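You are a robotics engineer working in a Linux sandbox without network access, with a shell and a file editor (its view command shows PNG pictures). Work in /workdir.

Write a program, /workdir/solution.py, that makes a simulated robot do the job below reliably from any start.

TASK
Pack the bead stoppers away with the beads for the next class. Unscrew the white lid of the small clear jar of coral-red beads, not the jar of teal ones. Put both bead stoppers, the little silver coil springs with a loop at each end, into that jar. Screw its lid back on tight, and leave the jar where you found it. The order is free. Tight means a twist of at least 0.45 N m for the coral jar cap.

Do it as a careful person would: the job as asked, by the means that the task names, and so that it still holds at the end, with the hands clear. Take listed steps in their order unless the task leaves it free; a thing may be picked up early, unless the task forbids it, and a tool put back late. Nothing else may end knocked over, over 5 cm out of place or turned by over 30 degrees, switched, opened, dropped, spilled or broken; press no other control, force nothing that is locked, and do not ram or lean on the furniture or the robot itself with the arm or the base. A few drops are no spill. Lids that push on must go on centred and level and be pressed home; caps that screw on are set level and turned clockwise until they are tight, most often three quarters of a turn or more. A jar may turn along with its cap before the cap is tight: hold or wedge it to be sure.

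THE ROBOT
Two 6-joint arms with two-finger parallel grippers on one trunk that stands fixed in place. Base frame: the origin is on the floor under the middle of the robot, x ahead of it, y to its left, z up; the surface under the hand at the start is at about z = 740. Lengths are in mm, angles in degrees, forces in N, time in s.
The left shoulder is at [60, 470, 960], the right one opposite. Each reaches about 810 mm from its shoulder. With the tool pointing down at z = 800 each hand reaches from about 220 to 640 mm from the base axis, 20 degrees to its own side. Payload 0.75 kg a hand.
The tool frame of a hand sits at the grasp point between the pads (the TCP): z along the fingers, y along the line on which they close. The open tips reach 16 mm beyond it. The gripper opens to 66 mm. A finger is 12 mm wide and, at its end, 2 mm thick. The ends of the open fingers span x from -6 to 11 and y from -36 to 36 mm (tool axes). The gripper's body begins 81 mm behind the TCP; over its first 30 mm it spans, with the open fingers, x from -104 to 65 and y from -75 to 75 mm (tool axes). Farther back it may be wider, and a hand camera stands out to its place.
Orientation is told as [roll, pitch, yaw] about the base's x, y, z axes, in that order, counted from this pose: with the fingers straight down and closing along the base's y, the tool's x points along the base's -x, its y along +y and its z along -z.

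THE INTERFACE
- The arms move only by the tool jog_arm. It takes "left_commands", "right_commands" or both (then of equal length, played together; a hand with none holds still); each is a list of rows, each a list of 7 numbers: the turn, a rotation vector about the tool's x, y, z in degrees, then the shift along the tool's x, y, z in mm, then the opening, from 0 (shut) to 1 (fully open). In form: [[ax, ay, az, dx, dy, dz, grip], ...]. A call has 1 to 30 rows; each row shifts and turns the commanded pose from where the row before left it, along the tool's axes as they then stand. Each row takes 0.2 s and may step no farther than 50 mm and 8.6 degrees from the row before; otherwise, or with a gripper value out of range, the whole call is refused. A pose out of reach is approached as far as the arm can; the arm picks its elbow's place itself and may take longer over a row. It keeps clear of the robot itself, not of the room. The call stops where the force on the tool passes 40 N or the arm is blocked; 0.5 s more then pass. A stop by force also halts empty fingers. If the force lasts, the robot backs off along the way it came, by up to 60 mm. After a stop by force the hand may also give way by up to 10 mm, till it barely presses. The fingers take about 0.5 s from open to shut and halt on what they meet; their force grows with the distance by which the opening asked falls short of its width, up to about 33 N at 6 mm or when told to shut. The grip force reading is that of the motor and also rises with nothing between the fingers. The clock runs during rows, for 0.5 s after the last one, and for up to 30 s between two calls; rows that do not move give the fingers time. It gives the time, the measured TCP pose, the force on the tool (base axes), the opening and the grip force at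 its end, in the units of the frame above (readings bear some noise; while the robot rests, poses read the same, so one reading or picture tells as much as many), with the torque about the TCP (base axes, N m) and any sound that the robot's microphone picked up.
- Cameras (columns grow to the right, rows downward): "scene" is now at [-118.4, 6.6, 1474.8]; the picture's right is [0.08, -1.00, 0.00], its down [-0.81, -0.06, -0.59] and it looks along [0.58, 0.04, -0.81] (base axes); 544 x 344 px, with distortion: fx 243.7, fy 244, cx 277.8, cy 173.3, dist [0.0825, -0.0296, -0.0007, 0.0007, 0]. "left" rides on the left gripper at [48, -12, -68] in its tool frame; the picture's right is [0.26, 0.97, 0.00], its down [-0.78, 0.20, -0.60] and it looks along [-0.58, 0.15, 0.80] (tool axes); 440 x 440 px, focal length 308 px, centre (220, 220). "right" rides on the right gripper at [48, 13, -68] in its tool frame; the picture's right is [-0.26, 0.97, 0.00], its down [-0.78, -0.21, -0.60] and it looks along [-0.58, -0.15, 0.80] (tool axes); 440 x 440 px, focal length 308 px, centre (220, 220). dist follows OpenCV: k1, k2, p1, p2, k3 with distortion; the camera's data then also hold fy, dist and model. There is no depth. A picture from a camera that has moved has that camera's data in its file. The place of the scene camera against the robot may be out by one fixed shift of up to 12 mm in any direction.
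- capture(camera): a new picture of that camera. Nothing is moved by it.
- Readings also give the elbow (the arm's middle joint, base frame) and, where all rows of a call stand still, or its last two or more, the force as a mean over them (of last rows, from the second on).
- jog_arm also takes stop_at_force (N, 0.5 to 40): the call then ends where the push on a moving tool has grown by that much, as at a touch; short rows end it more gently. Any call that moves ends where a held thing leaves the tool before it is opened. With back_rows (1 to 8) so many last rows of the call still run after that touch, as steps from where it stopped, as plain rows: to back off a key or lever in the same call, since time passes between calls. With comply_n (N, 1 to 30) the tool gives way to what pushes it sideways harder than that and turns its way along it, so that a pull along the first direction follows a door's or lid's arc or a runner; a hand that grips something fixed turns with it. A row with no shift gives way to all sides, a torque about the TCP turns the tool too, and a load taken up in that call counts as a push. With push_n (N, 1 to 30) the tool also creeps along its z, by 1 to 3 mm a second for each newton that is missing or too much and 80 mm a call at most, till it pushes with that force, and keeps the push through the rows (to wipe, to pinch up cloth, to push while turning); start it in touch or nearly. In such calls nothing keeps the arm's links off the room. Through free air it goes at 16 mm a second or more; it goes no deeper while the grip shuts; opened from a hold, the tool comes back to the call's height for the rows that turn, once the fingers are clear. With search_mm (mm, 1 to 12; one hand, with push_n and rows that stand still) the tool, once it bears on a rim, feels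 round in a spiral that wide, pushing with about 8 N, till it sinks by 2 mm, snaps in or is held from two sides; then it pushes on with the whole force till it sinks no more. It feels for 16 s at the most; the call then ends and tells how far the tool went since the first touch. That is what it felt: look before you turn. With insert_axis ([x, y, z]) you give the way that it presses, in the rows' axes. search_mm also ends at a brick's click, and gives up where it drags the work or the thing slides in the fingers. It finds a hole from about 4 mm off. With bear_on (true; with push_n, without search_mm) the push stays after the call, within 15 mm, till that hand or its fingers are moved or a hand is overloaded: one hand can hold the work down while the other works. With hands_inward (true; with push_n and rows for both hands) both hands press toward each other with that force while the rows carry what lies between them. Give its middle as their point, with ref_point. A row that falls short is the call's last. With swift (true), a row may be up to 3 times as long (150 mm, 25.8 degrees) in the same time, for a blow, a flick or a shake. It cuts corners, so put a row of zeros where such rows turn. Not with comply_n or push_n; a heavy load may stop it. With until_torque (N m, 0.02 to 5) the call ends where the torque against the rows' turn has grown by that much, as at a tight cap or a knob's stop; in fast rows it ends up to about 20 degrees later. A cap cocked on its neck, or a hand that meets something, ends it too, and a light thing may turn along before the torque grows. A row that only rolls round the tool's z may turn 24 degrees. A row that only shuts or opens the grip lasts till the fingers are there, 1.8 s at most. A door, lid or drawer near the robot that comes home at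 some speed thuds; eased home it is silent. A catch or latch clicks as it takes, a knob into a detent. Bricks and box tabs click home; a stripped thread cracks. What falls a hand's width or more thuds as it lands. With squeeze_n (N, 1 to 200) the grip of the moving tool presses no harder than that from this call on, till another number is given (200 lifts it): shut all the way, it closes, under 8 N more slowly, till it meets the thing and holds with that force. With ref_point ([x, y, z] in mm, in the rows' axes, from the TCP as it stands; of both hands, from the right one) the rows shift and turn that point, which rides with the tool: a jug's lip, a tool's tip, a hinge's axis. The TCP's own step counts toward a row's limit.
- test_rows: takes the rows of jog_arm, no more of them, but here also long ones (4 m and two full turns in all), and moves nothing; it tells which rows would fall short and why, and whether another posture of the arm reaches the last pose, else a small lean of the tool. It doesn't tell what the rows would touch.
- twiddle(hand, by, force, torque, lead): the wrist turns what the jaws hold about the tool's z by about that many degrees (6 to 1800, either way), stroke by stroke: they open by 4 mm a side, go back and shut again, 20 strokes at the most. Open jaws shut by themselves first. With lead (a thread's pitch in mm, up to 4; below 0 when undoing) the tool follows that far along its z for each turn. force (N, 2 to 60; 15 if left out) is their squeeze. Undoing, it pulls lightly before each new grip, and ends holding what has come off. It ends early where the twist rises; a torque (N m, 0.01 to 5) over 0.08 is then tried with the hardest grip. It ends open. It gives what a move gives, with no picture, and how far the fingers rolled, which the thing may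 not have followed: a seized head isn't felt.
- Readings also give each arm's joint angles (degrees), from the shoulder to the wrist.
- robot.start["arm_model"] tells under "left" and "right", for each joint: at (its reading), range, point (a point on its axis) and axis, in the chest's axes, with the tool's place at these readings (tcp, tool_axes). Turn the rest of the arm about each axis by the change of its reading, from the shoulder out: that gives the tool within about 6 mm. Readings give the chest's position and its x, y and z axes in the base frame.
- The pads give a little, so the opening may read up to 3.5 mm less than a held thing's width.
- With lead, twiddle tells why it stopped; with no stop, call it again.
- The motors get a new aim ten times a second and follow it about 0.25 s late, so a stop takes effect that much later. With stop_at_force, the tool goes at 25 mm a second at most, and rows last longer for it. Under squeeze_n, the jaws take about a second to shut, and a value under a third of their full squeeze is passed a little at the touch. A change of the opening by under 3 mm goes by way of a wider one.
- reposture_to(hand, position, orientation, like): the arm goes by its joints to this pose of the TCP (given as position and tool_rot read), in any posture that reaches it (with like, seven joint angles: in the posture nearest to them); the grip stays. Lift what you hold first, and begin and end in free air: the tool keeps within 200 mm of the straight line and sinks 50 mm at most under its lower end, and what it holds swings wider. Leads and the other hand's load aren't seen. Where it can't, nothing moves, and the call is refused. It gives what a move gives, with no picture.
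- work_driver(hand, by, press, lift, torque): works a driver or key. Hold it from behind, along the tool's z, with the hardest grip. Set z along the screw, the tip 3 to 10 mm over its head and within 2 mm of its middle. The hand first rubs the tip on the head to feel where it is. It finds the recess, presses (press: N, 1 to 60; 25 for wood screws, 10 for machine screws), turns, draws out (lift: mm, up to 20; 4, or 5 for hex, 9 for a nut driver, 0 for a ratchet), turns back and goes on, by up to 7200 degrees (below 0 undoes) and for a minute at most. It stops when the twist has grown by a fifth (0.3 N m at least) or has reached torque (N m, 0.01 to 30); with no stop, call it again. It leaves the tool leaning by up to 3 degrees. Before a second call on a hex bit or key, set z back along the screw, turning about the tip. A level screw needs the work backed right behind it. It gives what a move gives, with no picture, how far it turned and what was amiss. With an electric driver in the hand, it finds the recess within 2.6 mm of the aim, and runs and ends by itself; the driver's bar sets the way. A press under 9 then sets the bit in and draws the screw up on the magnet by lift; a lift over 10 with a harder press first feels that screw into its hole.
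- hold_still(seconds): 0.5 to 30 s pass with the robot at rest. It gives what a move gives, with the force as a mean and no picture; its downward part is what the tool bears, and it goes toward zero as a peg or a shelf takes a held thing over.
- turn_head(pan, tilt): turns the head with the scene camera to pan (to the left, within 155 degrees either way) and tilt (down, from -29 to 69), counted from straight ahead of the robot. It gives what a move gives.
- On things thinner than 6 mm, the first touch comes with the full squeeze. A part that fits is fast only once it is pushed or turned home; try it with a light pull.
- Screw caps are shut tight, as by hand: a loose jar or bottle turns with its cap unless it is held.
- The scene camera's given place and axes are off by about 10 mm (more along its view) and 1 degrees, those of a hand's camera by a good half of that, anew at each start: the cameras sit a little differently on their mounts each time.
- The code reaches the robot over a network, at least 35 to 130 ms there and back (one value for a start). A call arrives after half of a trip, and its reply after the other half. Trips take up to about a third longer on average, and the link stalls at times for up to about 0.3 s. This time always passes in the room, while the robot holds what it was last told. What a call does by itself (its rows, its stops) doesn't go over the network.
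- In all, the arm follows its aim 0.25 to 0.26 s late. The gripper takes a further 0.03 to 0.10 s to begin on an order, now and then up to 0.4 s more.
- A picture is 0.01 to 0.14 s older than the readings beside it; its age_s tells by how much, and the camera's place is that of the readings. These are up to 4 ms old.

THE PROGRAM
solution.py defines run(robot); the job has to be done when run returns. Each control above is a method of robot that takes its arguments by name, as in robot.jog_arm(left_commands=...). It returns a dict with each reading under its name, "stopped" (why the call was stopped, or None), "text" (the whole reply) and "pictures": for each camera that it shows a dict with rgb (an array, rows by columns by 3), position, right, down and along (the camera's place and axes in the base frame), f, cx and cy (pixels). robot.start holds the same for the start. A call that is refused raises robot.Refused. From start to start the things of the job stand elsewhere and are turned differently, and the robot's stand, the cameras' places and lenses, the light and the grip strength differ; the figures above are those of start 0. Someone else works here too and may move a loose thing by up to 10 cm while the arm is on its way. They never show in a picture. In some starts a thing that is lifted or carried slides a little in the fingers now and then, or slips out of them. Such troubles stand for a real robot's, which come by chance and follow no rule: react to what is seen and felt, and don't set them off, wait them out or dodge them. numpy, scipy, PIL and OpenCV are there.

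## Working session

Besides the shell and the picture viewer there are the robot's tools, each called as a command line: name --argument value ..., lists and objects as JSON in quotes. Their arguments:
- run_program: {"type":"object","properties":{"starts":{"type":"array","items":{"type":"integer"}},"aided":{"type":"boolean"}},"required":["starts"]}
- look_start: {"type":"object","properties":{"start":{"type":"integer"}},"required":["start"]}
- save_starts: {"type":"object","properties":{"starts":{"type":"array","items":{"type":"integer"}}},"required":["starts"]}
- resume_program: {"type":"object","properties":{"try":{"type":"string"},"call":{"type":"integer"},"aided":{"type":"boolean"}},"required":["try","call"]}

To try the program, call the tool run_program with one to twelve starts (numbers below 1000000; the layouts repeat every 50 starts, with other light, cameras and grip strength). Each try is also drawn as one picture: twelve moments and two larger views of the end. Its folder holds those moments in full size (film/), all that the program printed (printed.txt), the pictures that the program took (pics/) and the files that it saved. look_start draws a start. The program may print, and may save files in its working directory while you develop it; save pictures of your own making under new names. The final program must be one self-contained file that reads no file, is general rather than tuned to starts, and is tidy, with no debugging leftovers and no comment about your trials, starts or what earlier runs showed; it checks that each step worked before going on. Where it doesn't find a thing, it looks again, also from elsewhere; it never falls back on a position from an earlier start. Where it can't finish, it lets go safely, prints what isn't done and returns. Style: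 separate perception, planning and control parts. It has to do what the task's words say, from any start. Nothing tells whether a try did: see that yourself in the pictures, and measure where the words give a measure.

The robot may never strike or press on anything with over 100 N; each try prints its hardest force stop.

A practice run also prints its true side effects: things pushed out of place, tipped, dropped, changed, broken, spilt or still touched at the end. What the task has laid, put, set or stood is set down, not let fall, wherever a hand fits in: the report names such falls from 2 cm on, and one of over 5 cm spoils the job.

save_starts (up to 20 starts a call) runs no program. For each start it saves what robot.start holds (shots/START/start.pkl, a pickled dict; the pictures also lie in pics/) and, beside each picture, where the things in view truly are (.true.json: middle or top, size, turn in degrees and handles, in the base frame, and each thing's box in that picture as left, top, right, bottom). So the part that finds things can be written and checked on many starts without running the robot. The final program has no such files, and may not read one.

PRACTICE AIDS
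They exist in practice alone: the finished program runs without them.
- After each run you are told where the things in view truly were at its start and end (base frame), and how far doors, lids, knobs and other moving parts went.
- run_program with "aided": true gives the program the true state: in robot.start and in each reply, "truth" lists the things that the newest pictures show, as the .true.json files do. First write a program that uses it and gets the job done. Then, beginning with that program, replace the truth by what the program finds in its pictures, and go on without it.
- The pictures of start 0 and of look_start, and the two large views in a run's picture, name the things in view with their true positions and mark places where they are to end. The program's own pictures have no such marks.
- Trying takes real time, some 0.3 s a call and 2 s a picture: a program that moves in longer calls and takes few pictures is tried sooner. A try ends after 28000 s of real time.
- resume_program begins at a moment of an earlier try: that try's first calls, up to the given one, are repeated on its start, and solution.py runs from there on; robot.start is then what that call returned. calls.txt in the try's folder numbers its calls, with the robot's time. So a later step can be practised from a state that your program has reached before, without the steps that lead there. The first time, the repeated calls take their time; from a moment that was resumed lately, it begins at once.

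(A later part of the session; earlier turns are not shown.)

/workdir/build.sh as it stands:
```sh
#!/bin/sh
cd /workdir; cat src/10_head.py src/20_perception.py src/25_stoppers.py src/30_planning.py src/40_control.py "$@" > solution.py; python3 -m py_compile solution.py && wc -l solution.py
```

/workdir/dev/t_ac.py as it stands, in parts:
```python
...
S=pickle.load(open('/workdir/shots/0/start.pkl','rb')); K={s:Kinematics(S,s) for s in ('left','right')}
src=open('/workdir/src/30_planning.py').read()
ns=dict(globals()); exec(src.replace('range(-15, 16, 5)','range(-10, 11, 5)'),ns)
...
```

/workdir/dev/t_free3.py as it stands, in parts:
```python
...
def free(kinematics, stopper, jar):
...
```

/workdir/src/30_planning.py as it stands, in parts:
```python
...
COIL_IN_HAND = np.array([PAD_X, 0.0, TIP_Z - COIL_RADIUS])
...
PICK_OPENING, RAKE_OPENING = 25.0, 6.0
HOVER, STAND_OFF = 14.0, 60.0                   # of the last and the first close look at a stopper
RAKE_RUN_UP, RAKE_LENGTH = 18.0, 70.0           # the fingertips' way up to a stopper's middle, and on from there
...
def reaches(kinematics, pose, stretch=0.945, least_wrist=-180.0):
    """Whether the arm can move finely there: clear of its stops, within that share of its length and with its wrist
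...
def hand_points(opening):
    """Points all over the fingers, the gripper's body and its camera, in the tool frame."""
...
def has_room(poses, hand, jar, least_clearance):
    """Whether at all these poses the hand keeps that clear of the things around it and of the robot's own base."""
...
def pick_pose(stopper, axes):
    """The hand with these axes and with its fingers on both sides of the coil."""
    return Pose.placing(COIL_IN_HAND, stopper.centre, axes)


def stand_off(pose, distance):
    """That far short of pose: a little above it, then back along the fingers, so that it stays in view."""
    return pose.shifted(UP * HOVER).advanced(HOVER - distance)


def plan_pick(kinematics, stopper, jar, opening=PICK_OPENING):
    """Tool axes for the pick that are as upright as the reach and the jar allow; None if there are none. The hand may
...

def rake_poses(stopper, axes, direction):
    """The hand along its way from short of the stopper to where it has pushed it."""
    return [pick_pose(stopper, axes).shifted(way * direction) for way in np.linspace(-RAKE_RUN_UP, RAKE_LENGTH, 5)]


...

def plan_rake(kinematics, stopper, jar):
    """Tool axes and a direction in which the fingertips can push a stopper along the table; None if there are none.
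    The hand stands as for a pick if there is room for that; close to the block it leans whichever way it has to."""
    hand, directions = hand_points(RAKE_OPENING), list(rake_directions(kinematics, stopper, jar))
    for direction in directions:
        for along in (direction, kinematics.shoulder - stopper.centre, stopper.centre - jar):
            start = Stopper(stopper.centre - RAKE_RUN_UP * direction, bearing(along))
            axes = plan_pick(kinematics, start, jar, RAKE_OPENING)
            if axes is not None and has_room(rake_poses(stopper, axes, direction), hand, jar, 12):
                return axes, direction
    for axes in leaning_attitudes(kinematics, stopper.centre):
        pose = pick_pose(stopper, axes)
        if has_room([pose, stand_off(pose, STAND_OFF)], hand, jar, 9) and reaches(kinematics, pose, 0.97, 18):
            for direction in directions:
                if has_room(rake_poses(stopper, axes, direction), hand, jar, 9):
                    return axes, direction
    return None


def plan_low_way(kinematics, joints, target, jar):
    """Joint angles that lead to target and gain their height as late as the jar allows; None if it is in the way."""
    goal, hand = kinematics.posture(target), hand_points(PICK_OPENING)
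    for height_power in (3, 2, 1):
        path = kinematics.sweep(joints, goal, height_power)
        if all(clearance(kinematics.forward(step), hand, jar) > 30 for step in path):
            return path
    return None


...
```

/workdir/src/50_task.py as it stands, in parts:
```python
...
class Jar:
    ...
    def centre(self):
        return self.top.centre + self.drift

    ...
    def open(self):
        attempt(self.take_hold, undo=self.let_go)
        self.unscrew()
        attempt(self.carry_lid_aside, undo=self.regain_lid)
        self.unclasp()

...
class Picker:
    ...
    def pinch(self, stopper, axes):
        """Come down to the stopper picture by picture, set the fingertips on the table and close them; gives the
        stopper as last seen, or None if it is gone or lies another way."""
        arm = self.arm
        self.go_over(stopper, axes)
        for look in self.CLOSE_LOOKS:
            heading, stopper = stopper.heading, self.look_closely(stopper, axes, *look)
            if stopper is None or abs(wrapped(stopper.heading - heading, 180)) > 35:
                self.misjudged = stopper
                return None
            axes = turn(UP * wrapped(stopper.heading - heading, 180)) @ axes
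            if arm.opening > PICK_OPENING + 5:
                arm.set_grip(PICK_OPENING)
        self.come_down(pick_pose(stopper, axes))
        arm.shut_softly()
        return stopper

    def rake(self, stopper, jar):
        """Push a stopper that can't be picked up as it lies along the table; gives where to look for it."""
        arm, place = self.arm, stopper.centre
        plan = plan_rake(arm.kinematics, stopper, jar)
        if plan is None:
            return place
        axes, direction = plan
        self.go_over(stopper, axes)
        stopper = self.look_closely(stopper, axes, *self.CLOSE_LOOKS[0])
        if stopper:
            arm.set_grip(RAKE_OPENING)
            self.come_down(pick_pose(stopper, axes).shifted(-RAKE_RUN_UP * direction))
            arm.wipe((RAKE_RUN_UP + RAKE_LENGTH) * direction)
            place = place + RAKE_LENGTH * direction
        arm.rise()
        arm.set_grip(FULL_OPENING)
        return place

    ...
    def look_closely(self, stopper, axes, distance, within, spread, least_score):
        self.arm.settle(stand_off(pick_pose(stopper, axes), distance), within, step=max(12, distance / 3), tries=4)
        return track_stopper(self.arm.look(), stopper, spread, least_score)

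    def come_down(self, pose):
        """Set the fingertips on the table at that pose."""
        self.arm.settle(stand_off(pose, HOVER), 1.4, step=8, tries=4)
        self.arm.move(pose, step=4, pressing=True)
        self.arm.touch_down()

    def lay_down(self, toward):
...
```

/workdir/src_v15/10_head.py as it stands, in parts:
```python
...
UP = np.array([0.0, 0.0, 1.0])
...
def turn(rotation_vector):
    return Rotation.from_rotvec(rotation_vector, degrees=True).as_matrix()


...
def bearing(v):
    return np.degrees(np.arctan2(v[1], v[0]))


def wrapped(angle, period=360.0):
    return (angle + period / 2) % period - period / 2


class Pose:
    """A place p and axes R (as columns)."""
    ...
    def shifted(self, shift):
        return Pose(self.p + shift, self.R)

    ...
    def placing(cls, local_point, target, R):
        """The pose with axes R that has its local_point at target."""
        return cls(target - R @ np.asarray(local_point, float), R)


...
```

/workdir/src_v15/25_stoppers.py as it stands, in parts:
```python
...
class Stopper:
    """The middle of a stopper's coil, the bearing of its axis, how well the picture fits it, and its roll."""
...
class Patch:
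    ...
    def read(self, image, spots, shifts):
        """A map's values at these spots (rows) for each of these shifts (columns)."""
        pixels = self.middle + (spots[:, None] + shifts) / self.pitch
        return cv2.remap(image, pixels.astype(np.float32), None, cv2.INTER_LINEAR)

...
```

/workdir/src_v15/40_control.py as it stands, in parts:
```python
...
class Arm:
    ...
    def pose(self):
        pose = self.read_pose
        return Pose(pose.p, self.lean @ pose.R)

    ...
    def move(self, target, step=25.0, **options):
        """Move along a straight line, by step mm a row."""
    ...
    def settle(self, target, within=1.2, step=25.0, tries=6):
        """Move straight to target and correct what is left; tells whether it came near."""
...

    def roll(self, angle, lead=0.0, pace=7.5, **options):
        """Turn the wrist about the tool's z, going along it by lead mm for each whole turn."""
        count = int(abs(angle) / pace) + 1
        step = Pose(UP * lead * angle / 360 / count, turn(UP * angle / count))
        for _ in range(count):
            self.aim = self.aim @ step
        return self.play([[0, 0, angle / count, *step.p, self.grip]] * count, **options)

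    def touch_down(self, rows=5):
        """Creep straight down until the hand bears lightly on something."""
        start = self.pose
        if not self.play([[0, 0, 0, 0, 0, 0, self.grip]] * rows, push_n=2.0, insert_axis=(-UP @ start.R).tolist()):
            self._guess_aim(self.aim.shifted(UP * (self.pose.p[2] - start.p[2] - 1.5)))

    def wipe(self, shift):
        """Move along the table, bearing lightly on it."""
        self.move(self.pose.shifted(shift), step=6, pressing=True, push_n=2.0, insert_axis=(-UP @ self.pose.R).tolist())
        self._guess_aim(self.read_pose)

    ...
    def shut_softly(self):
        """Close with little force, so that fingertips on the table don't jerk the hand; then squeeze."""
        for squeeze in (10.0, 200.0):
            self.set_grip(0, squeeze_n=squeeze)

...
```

```bash
cd /workdir && python3 - <<'E'
def sub(path, old, new):
    s=open(path).read(); assert s.count(old)==1,(path,old,s.count(old)); open(path,'w').write(s.replace(old,new))
P='src/30_planning.py'; T='src/50_task.py'; C='src/40_control.py'
s=open(P).read(); a=s.index("def rake_poses("); b=s.index("def plan_low_way(")
new='''def plan_rake(kinematics, stopper, jar):
    """Tool axes and a direction in which the fingertips can push a stopper along the table: toward the shoulder or
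    clear of the jar, and broadside on if possible. None if there are none."""
    def awkwardness(course):
        return abs(course - inward) + 0.7 * abs(wrapped(course + 90 - stopper.heading, 180))

    hand, inward = hand_points(RAKE_OPENING), bearing(kinematics.shoulder - stopper.centre)
    for course in sorted(inward + np.arange(-120, 121, 10), key=awkwardness):
        direction = turn(UP * course)[:, 0]
        way = stopper.centre + np.outer(np.linspace(-RAKE_RUN_UP, RAKE_LENGTH, 5), direction)
        near_table_edge = way[-1, 0] < min(stopper.centre[0], jar[0] - 90)
        if near_table_edge or np.linalg.norm((way[-1] - jar)[:2]) < 80:
            continue
        for heading in (course, inward, bearing(stopper.centre - jar)):
            axes = plan_pick(kinematics, Stopper(way[0], heading), jar, RAKE_OPENING)
            poses = [] if axes is None else [Pose.placing(COIL_IN_HAND, point, axes) for point in way]
            if poses and has_room(poses, hand, jar, 12) and reaches(kinematics, poses[-1], stretch=0.97):
                return axes, direction
    return None


'''
open(P,'w').write(s[:a]+new+s[b:])
sub(C,'''    def roll(self, angle,''','''    def descend(self, target, within, step):
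        """Settle at a target below the hand; tells whether it got down there. What holds it up is not taken for sag."""
        sag = self.sag
        self.settle(target, within, step, tries=2)
        if self.pose.p[2] > target.p[2] + 7:
            self.sag = self.sag_when_sure = sag
            return False
        self.settle(target, within, step, tries=2)
        return True

    def roll(self, angle,''')
sub(T,'''        self.come_down(pick_pose(stopper, axes))
        arm.shut_softly()
''','''        if not self.come_down(pick_pose(stopper, axes)):
            return None
        arm.shut_softly()
''')
sub(T,"stopper as last seen, or None if it is gone or lies another way.","stopper as last seen, or None if it is gone, lies another way or can't be got at.")
sub(T,'''            self.come_down(pick_pose(stopper, axes).shifted(-RAKE_RUN_UP * direction))
            arm.wipe((RAKE_RUN_UP + RAKE_LENGTH) * direction)
            place = place + RAKE_LENGTH * direction
''','''            if self.come_down(pick_pose(stopper, axes).shifted(-RAKE_RUN_UP * direction)):
                arm.wipe((RAKE_RUN_UP + RAKE_LENGTH) * direction)
                place = place + RAKE_LENGTH * direction
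''')
sub(T,'''        self.arm.settle(stand_off(pick_pose(stopper, axes), distance), within, step=max(12, distance / 3), tries=4)
        return track_stopper''','''        """The stopper as seen from that far short of it; None if it doesn't show or the hand doesn't get there."""
        if not self.arm.descend(stand_off(pick_pose(stopper, axes), distance), within, step=max(12, distance / 3)):
            return None
        return track_stopper''')
sub(T,'''        """Set the fingertips on the table at that pose."""
        self.arm.settle(stand_off(pose, HOVER), 1.4, step=8, tries=4)
        self.arm.move(pose, step=4, pressing=True)
        self.arm.touch_down()
''','''        """Set the fingertips on the table at that pose; tells whether the way was free."""
        if not self.arm.descend(stand_off(pose, HOVER), 1.4, step=8):
            return False
        self.arm.move(pose, step=4, pressing=True)
        self.arm.touch_down()
        return True
''')
E
cat src/10_head.py src/20_perception.py src/25_stoppers.py src/30_planning.py src/40_control.py src/50_task.py > cand.py; python3 -m py_compile cand.py; wc -l cand.py; awk 'length>120' cand.py
python3 - <<'E'
import glob,re,numpy as np
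n=0; big=[]; N=[]
for f in sorted(glob.glob('runs/0[567]*_start*/trace.txt')):
    L=open(f).read().split('\n')
    for i,l in enumerate(L[:-1]):
        m=re.match(r'\s+[lr] settle<(\S+) n(\d+) miss\[(.*?)\]',l)
        if m and ('track' in L[i+1] or 'come_down' in L[i+1] or m[1]=='1.4'):
            n+=1; z=float(m[3].split()[2]); N.append(int(m[2]))
            if z>4: big.append((f.split('/')[1],l.strip()[:70],L[i-1].strip()[:60]))
print(n,np.bincount(N)); 
for b in big: print(b)
E
```

```text
1927 cand.py
2463 [ 144 1323  485  200  311]
('050_start154', 'l settle<1.4 n4 miss[ 0.4 -1.9  5. ] q[52.9 59.5] FAILED', 'track st[470.7 102.3 749.1] h267 s0.24 [ 1.2  2.1 21.6] v26')
('060_start3', 'l settle<1.5 n2 miss[-4.8  0.5 11.4] q[52.8 63. ] FAILED', '!! left 131.6 left hand out of reach, approached as far as t')
('060_start3', 'l settle<1.4 n2 miss[-4.6  1.2 11.2] q[52.7 63.2] FAILED', '!! left 135.6 left hand out of reach, approached as far as t')
('061_start22', 'l settle<2.0 n4 miss[ 2.3 -4.7  5.8] q[52.5 58.2] FAILED', 'track st[396.1 -21.1 751.3] h132 s0.21 [ 2.7  7.6 61.4] v24')
('061_start43', 'l settle<4.0 n2 miss[ 0.6  0.4 23.2] q[50.1 57.9] FAILED', '!! left 199.0 left hand out of reach, approached as far as t')
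('062_start4', 'l settle<1.4 n4 miss[ 1.6 -1.9  5.2] q[55.7 59.8] FAILED', 'track st[427.9 -52.3 751.7] h336 r15 s0.151 [-1.3 -0.3 19.2]')
('062_start43', 'l settle<4 n2 miss[0.1 1.1 5.5] q[55.9 53.9]', '!! left 421.0 left hand out of reach, approached as far as t')
('062_start43', 'l settle<2 n2 miss[-9.3  7.8 28.4] q[56.2 53.8] FAILED', '!! left 425.9 left hand out of reach, approached as far as t')
('062_start43', 'l settle<1.5 n2 miss[-16.9  10.4  40.3] q[56.2 53.7] FAILED', '!! left 429.2 left hand out of reach, approached as far as t')
('062_start43', 'l settle<1.4 n2 miss[-8.9  1.  40.9] q[57.4 51.1] FAILED', '!! left 432.3 left hand out of reach, approached as far as t')
('062_start43', 'l settle<4 n2 miss[-0.  -2.7 21.3] q[54.  57.3] FAILED', '!! left 460.5 left hand out of reach, approached as far as t')
('062_start43', 'l settle<2 n2 miss[-13.4   4.2  40.7] q[54.3 57.2] FAILED', '!! left 465.0 left hand out of reach, approached as far as t')
('062_start43', 'l settle<1.5 n2 miss[-8.1 -3.9 50. ] q[59.5 46.7] FAILED', '!! left 467.9 left hand out of reach, approached as far as t')
('062_start43', 'l settle<1.4 n2 miss[-2.  -9.8 56.5] q[64.4 36.9] FAILED', '!! left 471.5 left hand out of reach, approached as far as t')
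('062_start43', 'l settle<4 n2 miss[ 0.5 -0.  22.7] q[53.7 57.4] FAILED', '!! left 499.4 left hand out of reach, approached as far as t')
('062_start43', 'l settle<2 n2 miss[-13.4   5.1  44.2] q[54.  57.4] FAILED', '!! left 504.4 left hand out of reach, approached as far as t')
('062_start43', 'l settle<1.5 n2 miss[-20.7   8.1  52.4] q[54.  57.5] FAILED', '!! left 507.0 left hand out of reach, approached as far as t')
('062_start43', 'l settle<1.4 n2 miss[-20.    4.9  51.9] q[54.5 56.9] FAILED', '!! left 509.7 left hand out of reach, approached as far as t')
('062_start43', 'l settle<4 n2 miss[ 0.2 -1.8 22.7] q[53.6 57.9] FAILED', '!! left 537.2 left hand out of reach, approached as far as t')
('062_start43', 'l settle<2 n2 miss[-12.8  10.   41.8] q[54.8 56.4] FAILED', '!! left 542.0 left hand out of reach, approached as far as t')
('062_start43', 'l settle<1.5 n2 miss[-19.4   4.1  50.1] q[55.2 55.5] FAILED', '!! left 544.9 left hand out of reach, approached as far as t')
('062_start43', 'l settle<1.4 n2 miss[-9.3 -5.  50.1] q[59.9 46. ] FAILED', '!! left 547.9 left hand out of reach, approached as far as t')
('062_start43', 'r settle<2 n2 miss[-12.1   4.2  25.8] q[ 30.2 105. ] FAILED', '!! right 640.6 right hand out of reach, approached as far as')
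('062_start43', 'r settle<1.5 n2 miss[-17.6   7.2  36.4] q[ 30.3 104.9] FAILED', '!! right 643.6 right hand out of reach, approached as far as')
('062_start43', 'r settle<1.4 n2 miss[-16.6   7.3  36.1] q[ 30.3 104.8] FAILED', '!! right 646.8 right hand out of reach, approached as far as')
('062_start43', 'r settle<2 n2 miss[-12.4   5.2  25.6] q[ 30.3 105. ] FAILED', '!! right 676.5 right hand out of reach, approached as far as')
('062_start43', 'r settle<1.5 n2 miss[-17.5   7.2  36.1] q[ 30.3 104.9] FAILED', '!! right 678.8 right hand out of reach, approached as far as')
('062_start43', 'r settle<1.4 n2 miss[-15.7   9.   35.8] q[ 30.4 104.8] FAILED', '!! right 681.2 right hand out of reach, approached as far as')
('062_start43', 'r settle<2 n2 miss[-11.8   6.2  26.2] q[ 30.1 105.1] FAILED', '!! right 710.8 right hand out of reach, approached as far as')
('062_start43', 'r settle<1.5 n2 miss[-16.8   8.3  36.5] q[ 30.2 105. ] FAILED', '!! right 714.0 right hand out of reach, approached as far as')
('062_start43', 'r settle<1.4 n2 miss[-16.6   8.7  36.4] q[ 30.2 104.9] FAILED', '!! right 716.7 right hand out of reach, approached as far as')
('062_start43', 'r settle<2 n2 miss[-10.5   3.2  25.7] q[ 30.2 105.1] FAILED', '!! right 747.1 right hand out of reach, approached as far as')
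('062_start43', 'r settle<1.5 n2 miss[-15.4   6.1  36.1] q[ 30.3 105. ] FAILED', '!! right 749.6 right hand out of reach, approached as far as')
('062_start43', 'r settle<1.4 n2 miss[-15.1   7.   36.4] q[ 30.3 104.9] FAILED', '!! right 752.9 right hand out of reach, approached as far as')
('065_start37', 'l settle<1.5 n4 miss[-0.6 -1.   4.1] q[50.8 65.4] FAILED', 'track st[372.4 -30.4 747.7] h120 r15 s0.183 [ 5.5 -0.8 41. ]')
('065_start4', 'l settle<1.5 n4 miss[ 1.3 -1.7  4.5] q[60.9 52.1] FAILED', 'track st[441.2 -85.4 750.7] h36 r242 s0.161 [11.5  0.3 35.6]')
('068_start22', 'l settle<1.5 n4 miss[ 2.  -1.3  4.1] q[61.9 45.9] FAILED', 'track st[ 289.8 -137.7  748.4] h352 r242 s0.140 [ 9.4  2.3 3')
('074_start0', 'r settle<2.0 n4 miss[1.2 1.  6.6] q[70.7 30.1] FAILED', 'track st[540.2  22.4 744.6] h102 r242 s0.089 [15.4 -4.9 66.7')
('074_start0', 'r settle<1.4 n4 miss[ 8.3  5.4 36.7] q[71.2 26. ] FAILED', 'track st[541.8  23.7 744.6] h100 r242 s0.066 [ 6.1 -2.8 17.6')
('074_start15', 'l settle<4.0 n4 miss[ 2.2 -5.7 14.1] q[46.5 75.2] FAILED', 'plan_rake [-54.9   4.1] course 96 lean 41 to -52 clear 12')
```

```bash
cd /workdir && md5sum solution.py final_v15.py cand.py && diff -r src_v15 src | head -400
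```

```text
53a07e30d8079a1bf0f209515440458f  solution.py
53a07e30d8079a1bf0f209515440458f  final_v15.py
b1c9728e7e48bdfe5328dd61917574c7  cand.py
diff -r src_v15/30_planning.py src/30_planning.py
16c16
< TRAVEL_Z = LID_Z + 45.0                         # at this height a hand passes over the jar
---
> TRAVEL_Z = LID_Z + 55.0                         # at this height a hand passes over the jar, even if it sags
76c76
<         pose = pose.shifted(ray * max(TRAVEL_Z - 10 - pose.p[2], 0.0) / ray[2])
---
>         pose = pose.shifted(ray * max(TRAVEL_Z - pose.p[2], 0.0) / ray[2])
151c151
<     for course in sorted(inward + np.arange(-100, 101, 20), key=awkwardness):
---
>     for course in sorted(inward + np.arange(-120, 121, 10), key=awkwardness):
155c155
<         if near_table_edge or np.linalg.norm((way[-1] - jar)[:2]) < 95:
---
>         if near_table_edge or np.linalg.norm((way[-1] - jar)[:2]) < 80:
159c159,160
<             if axes is not None and has_room([Pose.placing(COIL_IN_HAND, point, axes) for point in way], hand, jar, 12):
---
>             poses = [] if axes is None else [Pose.placing(COIL_IN_HAND, point, axes) for point in way]
>             if poses and has_room(poses, hand, jar, 12) and reaches(kinematics, poses[-1], stretch=0.97):
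diff -r src_v15/40_control.py src/40_control.py
230a231,240
>     def descend(self, target, within, step):
>         """Settle at a target below the hand; tells whether it got down there. What holds it up is not taken for sag."""
>         sag = self.sag
>         self.settle(target, within, step, tries=2)
>         if self.pose.p[2] > target.p[2] + 7:
>             self.sag = self.sag_when_sure = sag
>             return False
>         self.settle(target, within, step, tries=2)
>         return True
> 
diff -r src_v15/50_task.py src/50_task.py
496c496
<         self.hints, self.examined, self.misses, self.given_up = [], [], [], []
---
>         self.hints, self.doubts, self.examined, self.misses, self.given_up = [], [], [], [], []
504c504,505
<         """Keep what may be stoppers on the table as hints; gives the clear ones that are still worth a try."""
---
>         """Keep what may be stoppers on the table as hints, or as doubts if they stay faint when examined; gives those
>         that are still worth a try."""
508,510c509,513
<             if not count_near(stopper.centre, self.hints + (self.examined if stopper.score < self.CLEAR else [])):
<                 self.hints.append(stopper.centre)
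<         return [stopper for stopper in found if stopper.score > self.CLEAR]
---
>             doubtful = stopper.score < self.CLEAR and count_near(stopper.centre, self.examined)
>             places = self.doubts if doubtful else self.hints
>             if not count_near(stopper.centre, places):
>                 places.append(stopper.centre)
>         return found
513,514c516,517
<         """Look at the hinted places, then all round the jar, and pick up the first stopper that can be had; gives its
<         outline in the tool frame, or None."""
---
>         """Look at the hinted places, then all round the jar and last at the doubtful places, and pick up the first
>         stopper that can be had; gives its outline in the tool frame, or None."""
517,519c520,523
<         self.examined, self.misses = [], []
<         for _ in range(25):
<             if not self.hints and not survey:
---
>         self.doubts, self.examined, self.misses = [], [], []
>         for _ in range(30):
>             places, least_score = self.hints or survey or self.doubts, self.CLEAR if survey else self.FAINT
>             if not places:
521,523c525,526
<             point = (self.hints or survey).pop(0)
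<             self.examined.append(point)
<             view = self.look_at(point)
---
>             self.examined.append(places.pop(0))
>             view = self.look_at(self.examined[-1])
525,527c528,531
<             load = self.try_for(found[0], self.jar.centre_in(view)) if found else None
<             if load is not None:
<                 return load
---
>             if found and found[0].score > least_score:
>                 load = self.try_for(found[0], self.jar.centre_in(view))
>                 if load is not None:
>                     return load
564c568
<         stopper as last seen, or None if it is gone or lies another way."""
---
>         stopper as last seen, or None if it is gone, lies another way or can't be got at."""
575c579,580
<         self.come_down(pick_pose(stopper, axes))
---
>         if not self.come_down(pick_pose(stopper, axes)):
>             return None
590,592c595,597
<             self.come_down(pick_pose(stopper, axes).shifted(-RAKE_RUN_UP * direction))
<             arm.wipe((RAKE_RUN_UP + RAKE_LENGTH) * direction)
<             place = place + RAKE_LENGTH * direction
---
>             if self.come_down(pick_pose(stopper, axes).shifted(-RAKE_RUN_UP * direction)):
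>                 arm.wipe((RAKE_RUN_UP + RAKE_LENGTH) * direction)
>                 place = place + RAKE_LENGTH * direction
602c607,609
<         self.arm.settle(stand_off(pick_pose(stopper, axes), distance), within, step=max(12, distance / 3), tries=4)
---
>         """The stopper as seen from that far short of it; None if it doesn't show or the hand doesn't get there."""
>         if not self.arm.descend(stand_off(pick_pose(stopper, axes), distance), within, step=max(12, distance / 3)):
>             return None
606,607c613,615
<         """Set the fingertips on the table at that pose."""
<         self.arm.settle(stand_off(pose, HOVER), 1.4, step=8, tries=4)
---
>         """Set the fingertips on the table at that pose; tells whether the way was free."""
>         if not self.arm.descend(stand_off(pose, HOVER), 1.4, step=8):
>             return False
609a618
>         return True
```

```bash
cd /workdir && grep -n -B8 -A14 "540.2" runs/074_start0/trace.txt | cut -c1-220 | head -120
```

```text
79-185 note  op 66.0/65.9 v27  
80-191 note  op 66.0/65.9 v28  
81-198 note st[530.1  24.  744.6] h98 r242 s0.054 op 66.0/65.9 v29  
82-204 note st[532.7  29.1 744.6] h262 r105 s0.048 op 66.0/65.9 v30  
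83-209 note  op 66.0/65.9 v31  
84-213 note st[533.1  27.8 744.6] h262 r105 s0.052 op 66.0/65.9 v32  
85-213 centre_in [ 343.9 -163.3  869.5] op 66.0/65.9 v32  
86-   r settle<4.0 n1 miss[ 0.4  1.  -0.1] q[53.8 59.9] 
87:   track st[540.2  22.4 744.6] h102 r242 s0.089 [15.4 -4.9 66.7] v33
88-   r settle<2.0 n4 miss[1.2 1.  6.6] q[70.7 30.1] FAILED
89-   track st[541.2  24.5 745.9] h94 r242 s0.080 [12.8  3.6 39.5] v34
90-   r settle<1.5 n4 miss[-3.1 -1.7 -8.7] q[70.2 35.5] FAILED
91-   track st[541.8  23.7 744.6] h100 r242 s0.066 [ 6.1 -2.8 17.6] v35
92-   r settle<1.4 n4 miss[ 8.3  5.4 36.7] q[71.2 26. ] FAILED
93-256 come_down  op 66.0/25.1 v35  
94-259 pinch st[541.8  23.7 744.6] h100 r242 s0.066 op 66.0/0.3 v35  
95-264 pick  op 66.0/66.2 v35  ead jar[350, -150, 836]y-90t0 jar cap[350, -150, 869]y-90t0 stopper[299, -160, 745]y-20t0
96-264 try_for  op 66.0/66.2 v35  
97-   !! reposture right 264.5 -> 265.4 moved [ 0.   4.  -0.7 -0.2 -0.2  0.5]
98-270 note  op 66.0/66.2 v36  
99-273 note  op 66.0/66.2 v37  
100-273 fetch  op 66.0/66.2 v37  
101-273 pass_over False op 66.0/66.2 v37  
```

```bash
cd /workdir && sed -n 470,760p src/50_task.py
```

```text
        for _ in range(3):
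            lid = see_lid(right, Lid(LID_IN_HAND.carried_by(right.pose.advanced(25)).centre), 12)
            self.drift = lid.centre - self.top.centre
            if np.linalg.norm((self.home - lid.centre)[:2]) < 5:
                break
            self.shift((self.home - self.grip_lid(lid, 0).centre) * [1, 1, 0])
            self.let_go_of_lid(25)
        self.let_go()

    def let_go(self):
        """Take both hands away from the jar."""
        if self.right.pose.p[2] < LID_Z + 50:
            self.let_go_of_lid(60)
        self.unclasp()


class Picker:
    """One hand's work on the table: finding stoppers, picking them up and laying things down."""

    FAINT, CLEAR = 0.048, 0.065         # scores of a stopper from afar
    # On the way down: how far short of the stopper the hand looks, how exactly, how widely, and the least score
    CLOSE_LOOKS = ((STAND_OFF, 4.0, 35, 0.08), (26.0, 2.0, 10, 0.05), (HOVER, 1.5, 6, 0.04))

    def __init__(self, arm, other_arm, jar, survey_xs, survey_ys):
        self.arm, self.other_arm, self.jar = arm, other_arm, jar
        self.survey_xs, self.survey_ys = np.array(survey_xs), np.array(survey_ys)
        self.hints, self.doubts, self.examined, self.misses, self.given_up = [], [], [], [], []
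        self.misjudged = None           # a stopper that lay otherwise than it seemed from afar, as seen from close by

    def look_at(self, point):
        self.other_arm.stand_aside(point)
        return self.arm.look_at(point, 270)

    def note(self, view, half_width=160):
        """Keep what may be stoppers on the table as hints, or as doubts if they stay faint when examined; gives those
        that are still worth a try."""
        found = find_stoppers(view, view.sighted(TABLE_Z + COIL_RADIUS), half_width, self.FAINT)
        found = [stopper for stopper in found if not count_near(stopper.centre, self.given_up)]
        for stopper in found:
            doubtful = stopper.score < self.CLEAR and count_near(stopper.centre, self.examined)
            places = self.doubts if doubtful else self.hints
            if not count_near(stopper.centre, places):
                places.append(stopper.centre)
        return found

    def fetch(self):
        """Look at the hinted places, then all round the jar and last at the doubtful places, and pick up the first
        stopper that can be had; gives its outline in the tool frame, or None."""
        jar = self.jar.centre
        survey = plan_survey(jar[0] + self.survey_xs, jar[1] + self.survey_ys, TABLE_Z, self.arm.pose.p)
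        self.doubts, self.examined, self.misses = [], [], []
        for _ in range(30):
            places, least_score = self.hints or survey or self.doubts, self.CLEAR if survey else self.FAINT
            if not places:
                break
            self.examined.append(places.pop(0))
            view = self.look_at(self.examined[-1])
            found = self.note(view) if view else []
            if found and found[0].score > least_score:
                load = self.try_for(found[0], self.jar.centre_in(view))
                if load is not None:
                    return load
        return None

    def try_for(self, stopper, jar):
        """Pick the stopper up or else rake it nearer; gives what pick gives. If it stays on the table, it is noted for
        another try, or given up after several."""
        self.hints = [hint for hint in self.hints if not count_near(hint, [stopper.centre])]
        if self.misjudged and count_near(self.misjudged.centre, [stopper.centre]):
            stopper, self.misjudged = Stopper(stopper.centre, self.misjudged.heading), None
        axes = plan_pick(self.arm.kinematics, stopper, jar)
        load = None if axes is None else self.pick(stopper, axes)
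        if load is None:
            place = self.rake(stopper, jar) if axes is None else stopper.centre
            self.misses.append(place)
            if count_near(place, self.misses) < 4:
                self.hints.insert(0, place)
            else:
                self.given_up.append(place)
        return load

    def pick(self, stopper, axes):
        """Pinch the stopper across its coil and lift it; gives its outline in the tool frame, or None."""
        arm, load = self.arm, None
        stopper = self.pinch(stopper, axes)
        if stopper and arm.holding and arm.opening < 18:
            load = load_in_hand(Pose([*arm.pose.p[:2], pick_pose(stopper, axes).p[2]], arm.pose.R), stopper)
        elif stopper:
            arm.set_grip(PICK_OPENING)
        arm.rise(CARRY_Z)
        if load is None or not arm.holding:
            arm.rise()
            arm.set_grip(FULL_OPENING)
            return None
        return load

    def pinch(self, stopper, axes):
        """Come down to the stopper picture by picture, set the fingertips on the table and close them; gives the
        stopper as last seen, or None if it is gone, lies another way or can't be got at."""
        arm = self.arm
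        self.go_over(stopper, axes)
        for look in self.CLOSE_LOOKS:
            heading, stopper = stopper.heading, self.look_closely(stopper, axes, *look)
            if stopper is None or abs(wrapped(stopper.heading - heading, 180)) > 35:
                self.misjudged = stopper
                return None
            axes = turn(UP * wrapped(stopper.heading - heading, 180)) @ axes
            if arm.opening > PICK_OPENING + 5:
                arm.set_grip(PICK_OPENING)
        if not self.come_down(pick_pose(stopper, axes)):
            return None
        arm.shut_softly()
        return stopper

    def rake(self, stopper, jar):
        """Push a stopper that can't be picked up as it lies along the table; gives where to look for it."""
        arm, place = self.arm, stopper.centre
        plan = plan_rake(arm.kinematics, stopper, jar)
        if plan is None:
            return place
        axes, direction = plan
        self.go_over(stopper, axes)
        stopper = self.look_closely(stopper, axes, *self.CLOSE_LOOKS[0])
        if stopper:
            arm.set_grip(RAKE_OPENING)
            if self.come_down(pick_pose(stopper, axes).shifted(-RAKE_RUN_UP * direction)):
                arm.wipe((RAKE_RUN_UP + RAKE_LENGTH) * direction)
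                place = place + RAKE_LENGTH * direction
        arm.rise()
        arm.set_grip(FULL_OPENING)
        return place

    def go_over(self, stopper, axes):
        self.other_arm.stand_aside(stopper.centre)
        self.arm.swing(at_travel_height(stand_off(pick_pose(stopper, axes), STAND_OFF)))

    def look_closely(self, stopper, axes, distance, within, spread, least_score):
        """The stopper as seen from that far short of it; None if it doesn't show or the hand doesn't get there."""
        if not self.arm.descend(stand_off(pick_pose(stopper, axes), distance), within, step=max(12, distance / 3)):
            return None
        return track_stopper(self.arm.look(), stopper, spread, least_score)

    def come_down(self, pose):
        """Set the fingertips on the table at that pose; tells whether the way was free."""
        if not self.arm.descend(stand_off(pose, HOVER), 1.4, step=8):
            return False
        self.arm.move(pose, step=4, pressing=True)
        self.arm.touch_down()
        return True

    def lay_down(self, toward):
        """Lay what the hand holds on bare table beside the jar, on the side toward that point; gives the place."""
        arm, jar = self.arm, self.jar.centre
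        place = np.r_[jar[:2] + 170 * unit((toward - jar)[:2]), TABLE_Z + COIL_RADIUS]
        arm.rise()
        view = self.look_at(place)
        spot = view and Stopper(find_bare_spot(view, place, 40), bearing(place - arm.kinematics.shoulder))
        axes = spot and plan_pick(arm.kinematics, spot, jar)
        if axes is None:
            raise Failure(f"the {arm.side} hand finds no place for what it holds")
        pose = pick_pose(spot, axes)
        arm.swing(at_travel_height(pose))
        arm.settle(pose.shifted(UP * 28), 4)
        arm.move(pose.shifted(UP * 16), step=4, pressing=True)
        arm.touch_down(rows=9)
        arm.set_grip(arm.opening + 16)
        arm.rise()
        arm.set_grip(FULL_OPENING)
        return spot.centre


class Job:
    """The whole job: the left hand packs, and the right one passes over what the left one can't pick up."""

    def __init__(self, robot):
        rig = Rig(robot)
        self.left, self.right = Arm(rig, "left"), Arm(rig, "right")
        self.jar = Jar(rig, self.left, self.right)
        self.packer = Picker(self.left, self.right, self.jar, (-70, 80), (360, 200, 40, -120))
        self.helper = Picker(self.right, self.left, self.jar, (-60, 100), (100, -60, -220))
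        self.packed = 0

    def do(self):
        for arm in (self.left, self.right):
            arm.renew_aim()
            arm.calibrate_camera()
        self.packer.note(self.left.look(), half_width=220)
        for rounds_left in reversed(range(3)):
            self.jar.open()
            more_in_reach = self.pack()
            self.jar.close()
            if self.packed == STOPPER_COUNT or not rounds_left or not (more_in_reach or self.pass_over()):
                return

    def pack(self):
        """Put stoppers into the open jar; tells whether it had to stop with some still within the left hand's reach."""
        contents = self.jar.inspect()
        for _ in range(4 * STOPPER_COUNT):
            load = self.packer.fetch()
            if load is None:
                return False
            let_go = any(self.left.holding and self.put_in(load) for _ in range(3))
            if self.left.holding:
                self.packer.hints.insert(0, self.packer.lay_down(self.left.kinematics.shoulder))
                return True
            self.left.set_grip(FULL_OPENING)
            before, contents = contents, self.jar.inspect()
            self.packed += changed_area(before, contents) > (EDGE_ON_AREA if let_go else PLAIN_AREA)
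            if self.packed == STOPPER_COUNT:
                return False
        return True

    def put_in(self, load):
        """Lower the stopper into the jar's mouth and let it go there; tells whether it got that far."""
        arm, jar = self.left, self.jar
        arm.carry_low(jar.front_pose.shifted(jar.drift), jar.centre)
        jar.inspect()
        opening = max(arm.opening + 7, 20.0)
        mouth = jar.mouth.recall(jar.drift) + UP * RIM_OVER_LID
        pose = plan_release(mouth, arm.lean @ facing(arm.kinematics, mouth, jar.release_pitch), load, opening)
        if not arm.holding or not reaches(arm.kinematics, arm.as_read(pose), stretch=0.985):
            return False
        arm.swing(pose.shifted(UP * 52))
        arm.move(pose.shifted(UP * 34), step=8)
        if arm.settle(pose.shifted(UP * 18), 2.0, step=8, tries=4):
            arm.settle(pose, 2.5, step=5, tries=4)
        arrived = arm.holding and np.linalg.norm((arm.pose.p - pose.p) * [1, 1, 0.4]) < 6
        if arrived:
            arm.set_grip(opening)
        arm.move(Pose([*arm.pose.p[:2], pose.p[2] + 35], arm.pose.R), step=8)
        return arrived

    def pass_over(self):
        """With the jar closed, lay a stopper where the left hand can have it; tells whether there was one."""
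        self.left.swing_joints(self.left.rest_joints)
        self.helper.hints, self.helper.given_up = self.packer.given_up, []
        for _ in range(3):
            if self.helper.fetch() is None:
                return False
            place = self.helper.lay_down(self.left.kinematics.shoulder)
            view = self.helper.look_at(place)
            if view and any(np.linalg.norm(found.centre - place) < 60 for found in self.helper.note(view)):
                self.packer.hints, self.packer.given_up = [place], []
                return True
        return False

    def wind_down(self):
        """Put down whatever is held and take the hands clear."""
        self.jar.unclasp()
        if self.left.holding:
            self.packer.lay_down(self.left.kinematics.shoulder)
        self.left.rise()
        if self.right.holding and (self.jar.lid_state == "off" or self.right.opening < LID_RADIUS):
            self.left.swing_joints(self.left.rest_joints)
            self.helper.lay_down(self.right.kinematics.shoulder)
        self.jar.let_go()

    def undone(self):
        """What is left of the job, in words."""
        things = [] if self.jar.lid_state == "tight" else [f"the lid is {self.jar.lid_state}"]
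        if self.packed < STOPPER_COUNT:
            things.append(f"{STOPPER_COUNT - self.packed} of {STOPPER_COUNT} stoppers were not seen to go into the jar")
        return things


def run(robot):
    job = Job(robot)
    for step in (job.do, job.wind_down):
        try:
            step()
        except Exception as trouble:                # whatever went wrong, the hands still have to let go
            print(f"Stopped: {trouble}.")
    undone = job.undone()
    print(f"Not done: {'; '.join(undone)}." if undone else "Both stoppers are in the jar and its lid is tight.")
```

```bash
cd /workdir && sed -n 484,535p src_v15/50_task.py; sed -n 165,262p src/40_control.py
```

```text
class Picker:
    """One hand's work on the table: finding stoppers, picking them up and laying things down."""

    FAINT, CLEAR = 0.048, 0.065         # scores of a stopper from afar
    # On the way down: how far short of the stopper the hand looks, how exactly, how widely, and the least score
    CLOSE_LOOKS = ((STAND_OFF, 4.0, 35, 0.08), (26.0, 2.0, 10, 0.05), (HOVER, 1.5, 6, 0.04))

    def __init__(self, arm, other_arm, jar, survey_xs, survey_ys):
        self.arm, self.other_arm, self.jar = arm, other_arm, jar
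        self.survey_xs, self.survey_ys = np.array(survey_xs), np.array(survey_ys)
        self.hints, self.examined, self.misses, self.given_up = [], [], [], []
        self.misjudged = None           # a stopper that lay otherwise than it seemed from afar, as seen from close by

    def look_at(self, point):
        self.other_arm.stand_aside(point)
        return self.arm.look_at(point, 270)

    def note(self, view, half_width=160):
        """Keep what may be stoppers on the table as hints; gives the clear ones that are still worth a try."""
        found = find_stoppers(view, view.sighted(TABLE_Z + COIL_RADIUS), half_width, self.FAINT)
        found = [stopper for stopper in found if not count_near(stopper.centre, self.given_up)]
        for stopper in found:
            if not count_near(stopper.centre, self.hints + (self.examined if stopper.score < self.CLEAR else [])):
                self.hints.append(stopper.centre)
        return [stopper for stopper in found if stopper.score > self.CLEAR]

    def fetch(self):
        """Look at the hinted places, then all round the jar, and pick up the first stopper that can be had; gives its
        outline in the tool frame, or None."""
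        jar = self.jar.centre
        survey = plan_survey(jar[0] + self.survey_xs, jar[1] + self.survey_ys, TABLE_Z, self.arm.pose.p)
        self.examined, self.misses = [], []
        for _ in range(25):
            if not self.hints and not survey:
                break
            point = (self.hints or survey).pop(0)
            self.examined.append(point)
            view = self.look_at(point)
            found = self.note(view) if view else []
            load = self.try_for(found[0], self.jar.centre_in(view)) if found else None
            if load is not None:
                return load
        return None

    def try_for(self, stopper, jar):
        """Pick the stopper up or else rake it nearer; gives what pick gives. If it stays on the table, it is noted for
        another try, or given up after several."""
        self.hints = [hint for hint in self.hints if not count_near(hint, [stopper.centre])]
        if self.misjudged and count_near(self.misjudged.centre, [stopper.centre]):
            stopper, self.misjudged = Stopper(stopper.centre, self.misjudged.heading), None

    def reposture(self, joints):
        """Have the robot go to these joint angles by itself. Unlike rows, this always gets past a straight wrist, and
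        it leaves the commanded pose exactly known."""
        sag = self.sag if self.sag_when_sure is None else self.sag_when_sure
        pose, like = self._aim_at(joints + sag), np.array(self.read("joint angles"))
        like[self.kinematics.moving] = joints
        reply = self.rig.call("reposture_to", hand=self.side, position=pose.p.tolist(),
                              orientation=attitude_angles(pose.R).tolist(), like=like.tolist())
        self.aim, self.sag, self.sag_when_sure = pose, sag, None
        if reply["stopped"]:
            self._guess_aim(self.read_pose)

    def swing_joints(self, goal):
        """Move all joints together to goal. In a nearly straight arm friction alone can read as a push, so after a stop
        the arm goes on for as long as each try brings it nearer."""
        nearest = np.inf
        for _ in range(8):
            self.renew_aim()
            stopped = self._follow(self.kinematics.sweep(self.joints, goal))
            if not stopped:
                return
            if "out of reach" in stopped and abs(self.joints[4]) < 8:
                self.reposture(goal)
                return
            before, nearest = nearest, np.linalg.norm(goal - self.joints)
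            if nearest > before - 2.5:
                break
        raise Failure(f"the {self.side} arm is blocked")

    def swing(self, target):
        """Move by the joints into the arm's plain posture for target."""
        self.swing_joints(self.kinematics.posture(self.as_read(target)))

    def stand_aside(self, place):
        """Swing about the shoulder to this arm's own side of that place, out of the other hand's way."""
        shoulder, waist_axis = self.kinematics.shoulder, self.kinematics.axes[0]
        outward, offset = np.sign(shoulder[1]), (place - shoulder)[:2]
        swing = bearing(offset) + outward * np.degrees(250 / np.linalg.norm(offset)) - bearing(self.pose.p - shoulder)
        if outward * swing > 1:
            self.swing_joints(self.joints + [swing * waist_axis[2], 0, 0, 0, 0, 0])

    def rise(self, z=TRAVEL_Z):
        """Go straight up to that height, slowly at first."""
        if self.pose.p[2] < TABLE_Z + 50:
            self.move(self.pose.shifted(UP * 25), step=8)
        if self.pose.p[2] < z - 15:
            self.move(self.pose.shifted(UP * (z - self.pose.p[2])))

    def carry_low(self, target, jar):
        """Head for target close above the table, so that what slips doesn't fall far; rise if the jar is in the way."""
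        self.renew_aim()
        path = plan_low_way(self.kinematics, self.joints, self.as_read(target), jar)
        if path is None or self._follow(path):
            self.rise()

    def settle(self, target, within=1.2, step=25.0, tries=6):
        """Move straight to target and correct what is left; tells whether it came near."""
        stops = 0
        for _ in range(tries):
            miss = self.pose.inverse() @ target
            if stops > 1 or np.linalg.norm(miss.p) < within and np.linalg.norm(turn_vector(miss.R)) < 0.7 * within:
                break
            stops += bool(self.move(target, step))
        return np.linalg.norm(self.pose.p - target.p) < 2.5 * within

    def descend(self, target, within, step):
        """Settle at a target below the hand; tells whether it got down there. What holds it up is not taken for sag."""
        sag = self.sag
        self.settle(target, within, step, tries=2)
        if self.pose.p[2] > target.p[2] + 7:
            self.sag = self.sag_when_sure = sag
            return False
        self.settle(target, within, step, tries=2)
        return True

    def roll(self, angle, lead=0.0, pace=7.5, **options):
        """Turn the wrist about the tool's z, going along it by lead mm for each whole turn."""
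        count = int(abs(angle) / pace) + 1
        step = Pose(UP * lead * angle / 360 / count, turn(UP * angle / count))
        for _ in range(count):
            self.aim = self.aim @ step
        return self.play([[0, 0, angle / count, *step.p, self.grip]] * count, **options)

    def touch_down(self, rows=5):
        """Creep straight down until the hand bears lightly on something."""
        start = self.pose
        if not self.play([[0, 0, 0, 0, 0, 0, self.grip]] * rows, push_n=2.0, insert_axis=(-UP @ start.R).tolist()):
            self._guess_aim(self.aim.shifted(UP * (self.pose.p[2] - start.p[2] - 1.5)))

    def wipe(self, shift):
        """Move along the table, bearing lightly on it."""
        self.move(self.pose.shifted(shift), step=6, pressing=True, push_n=2.0, insert_axis=(-UP @ self.pose.R).tolist())
        self._guess_aim(self.read_pose)

    def feel_round(self, width, push):
        """Press along the tool's z and feel round in a spiral until what is held sinks in."""
        self.play([[0, 0, 0, 0, 0, 0, self.grip]] * 3, push_n=push, search_mm=width)
```

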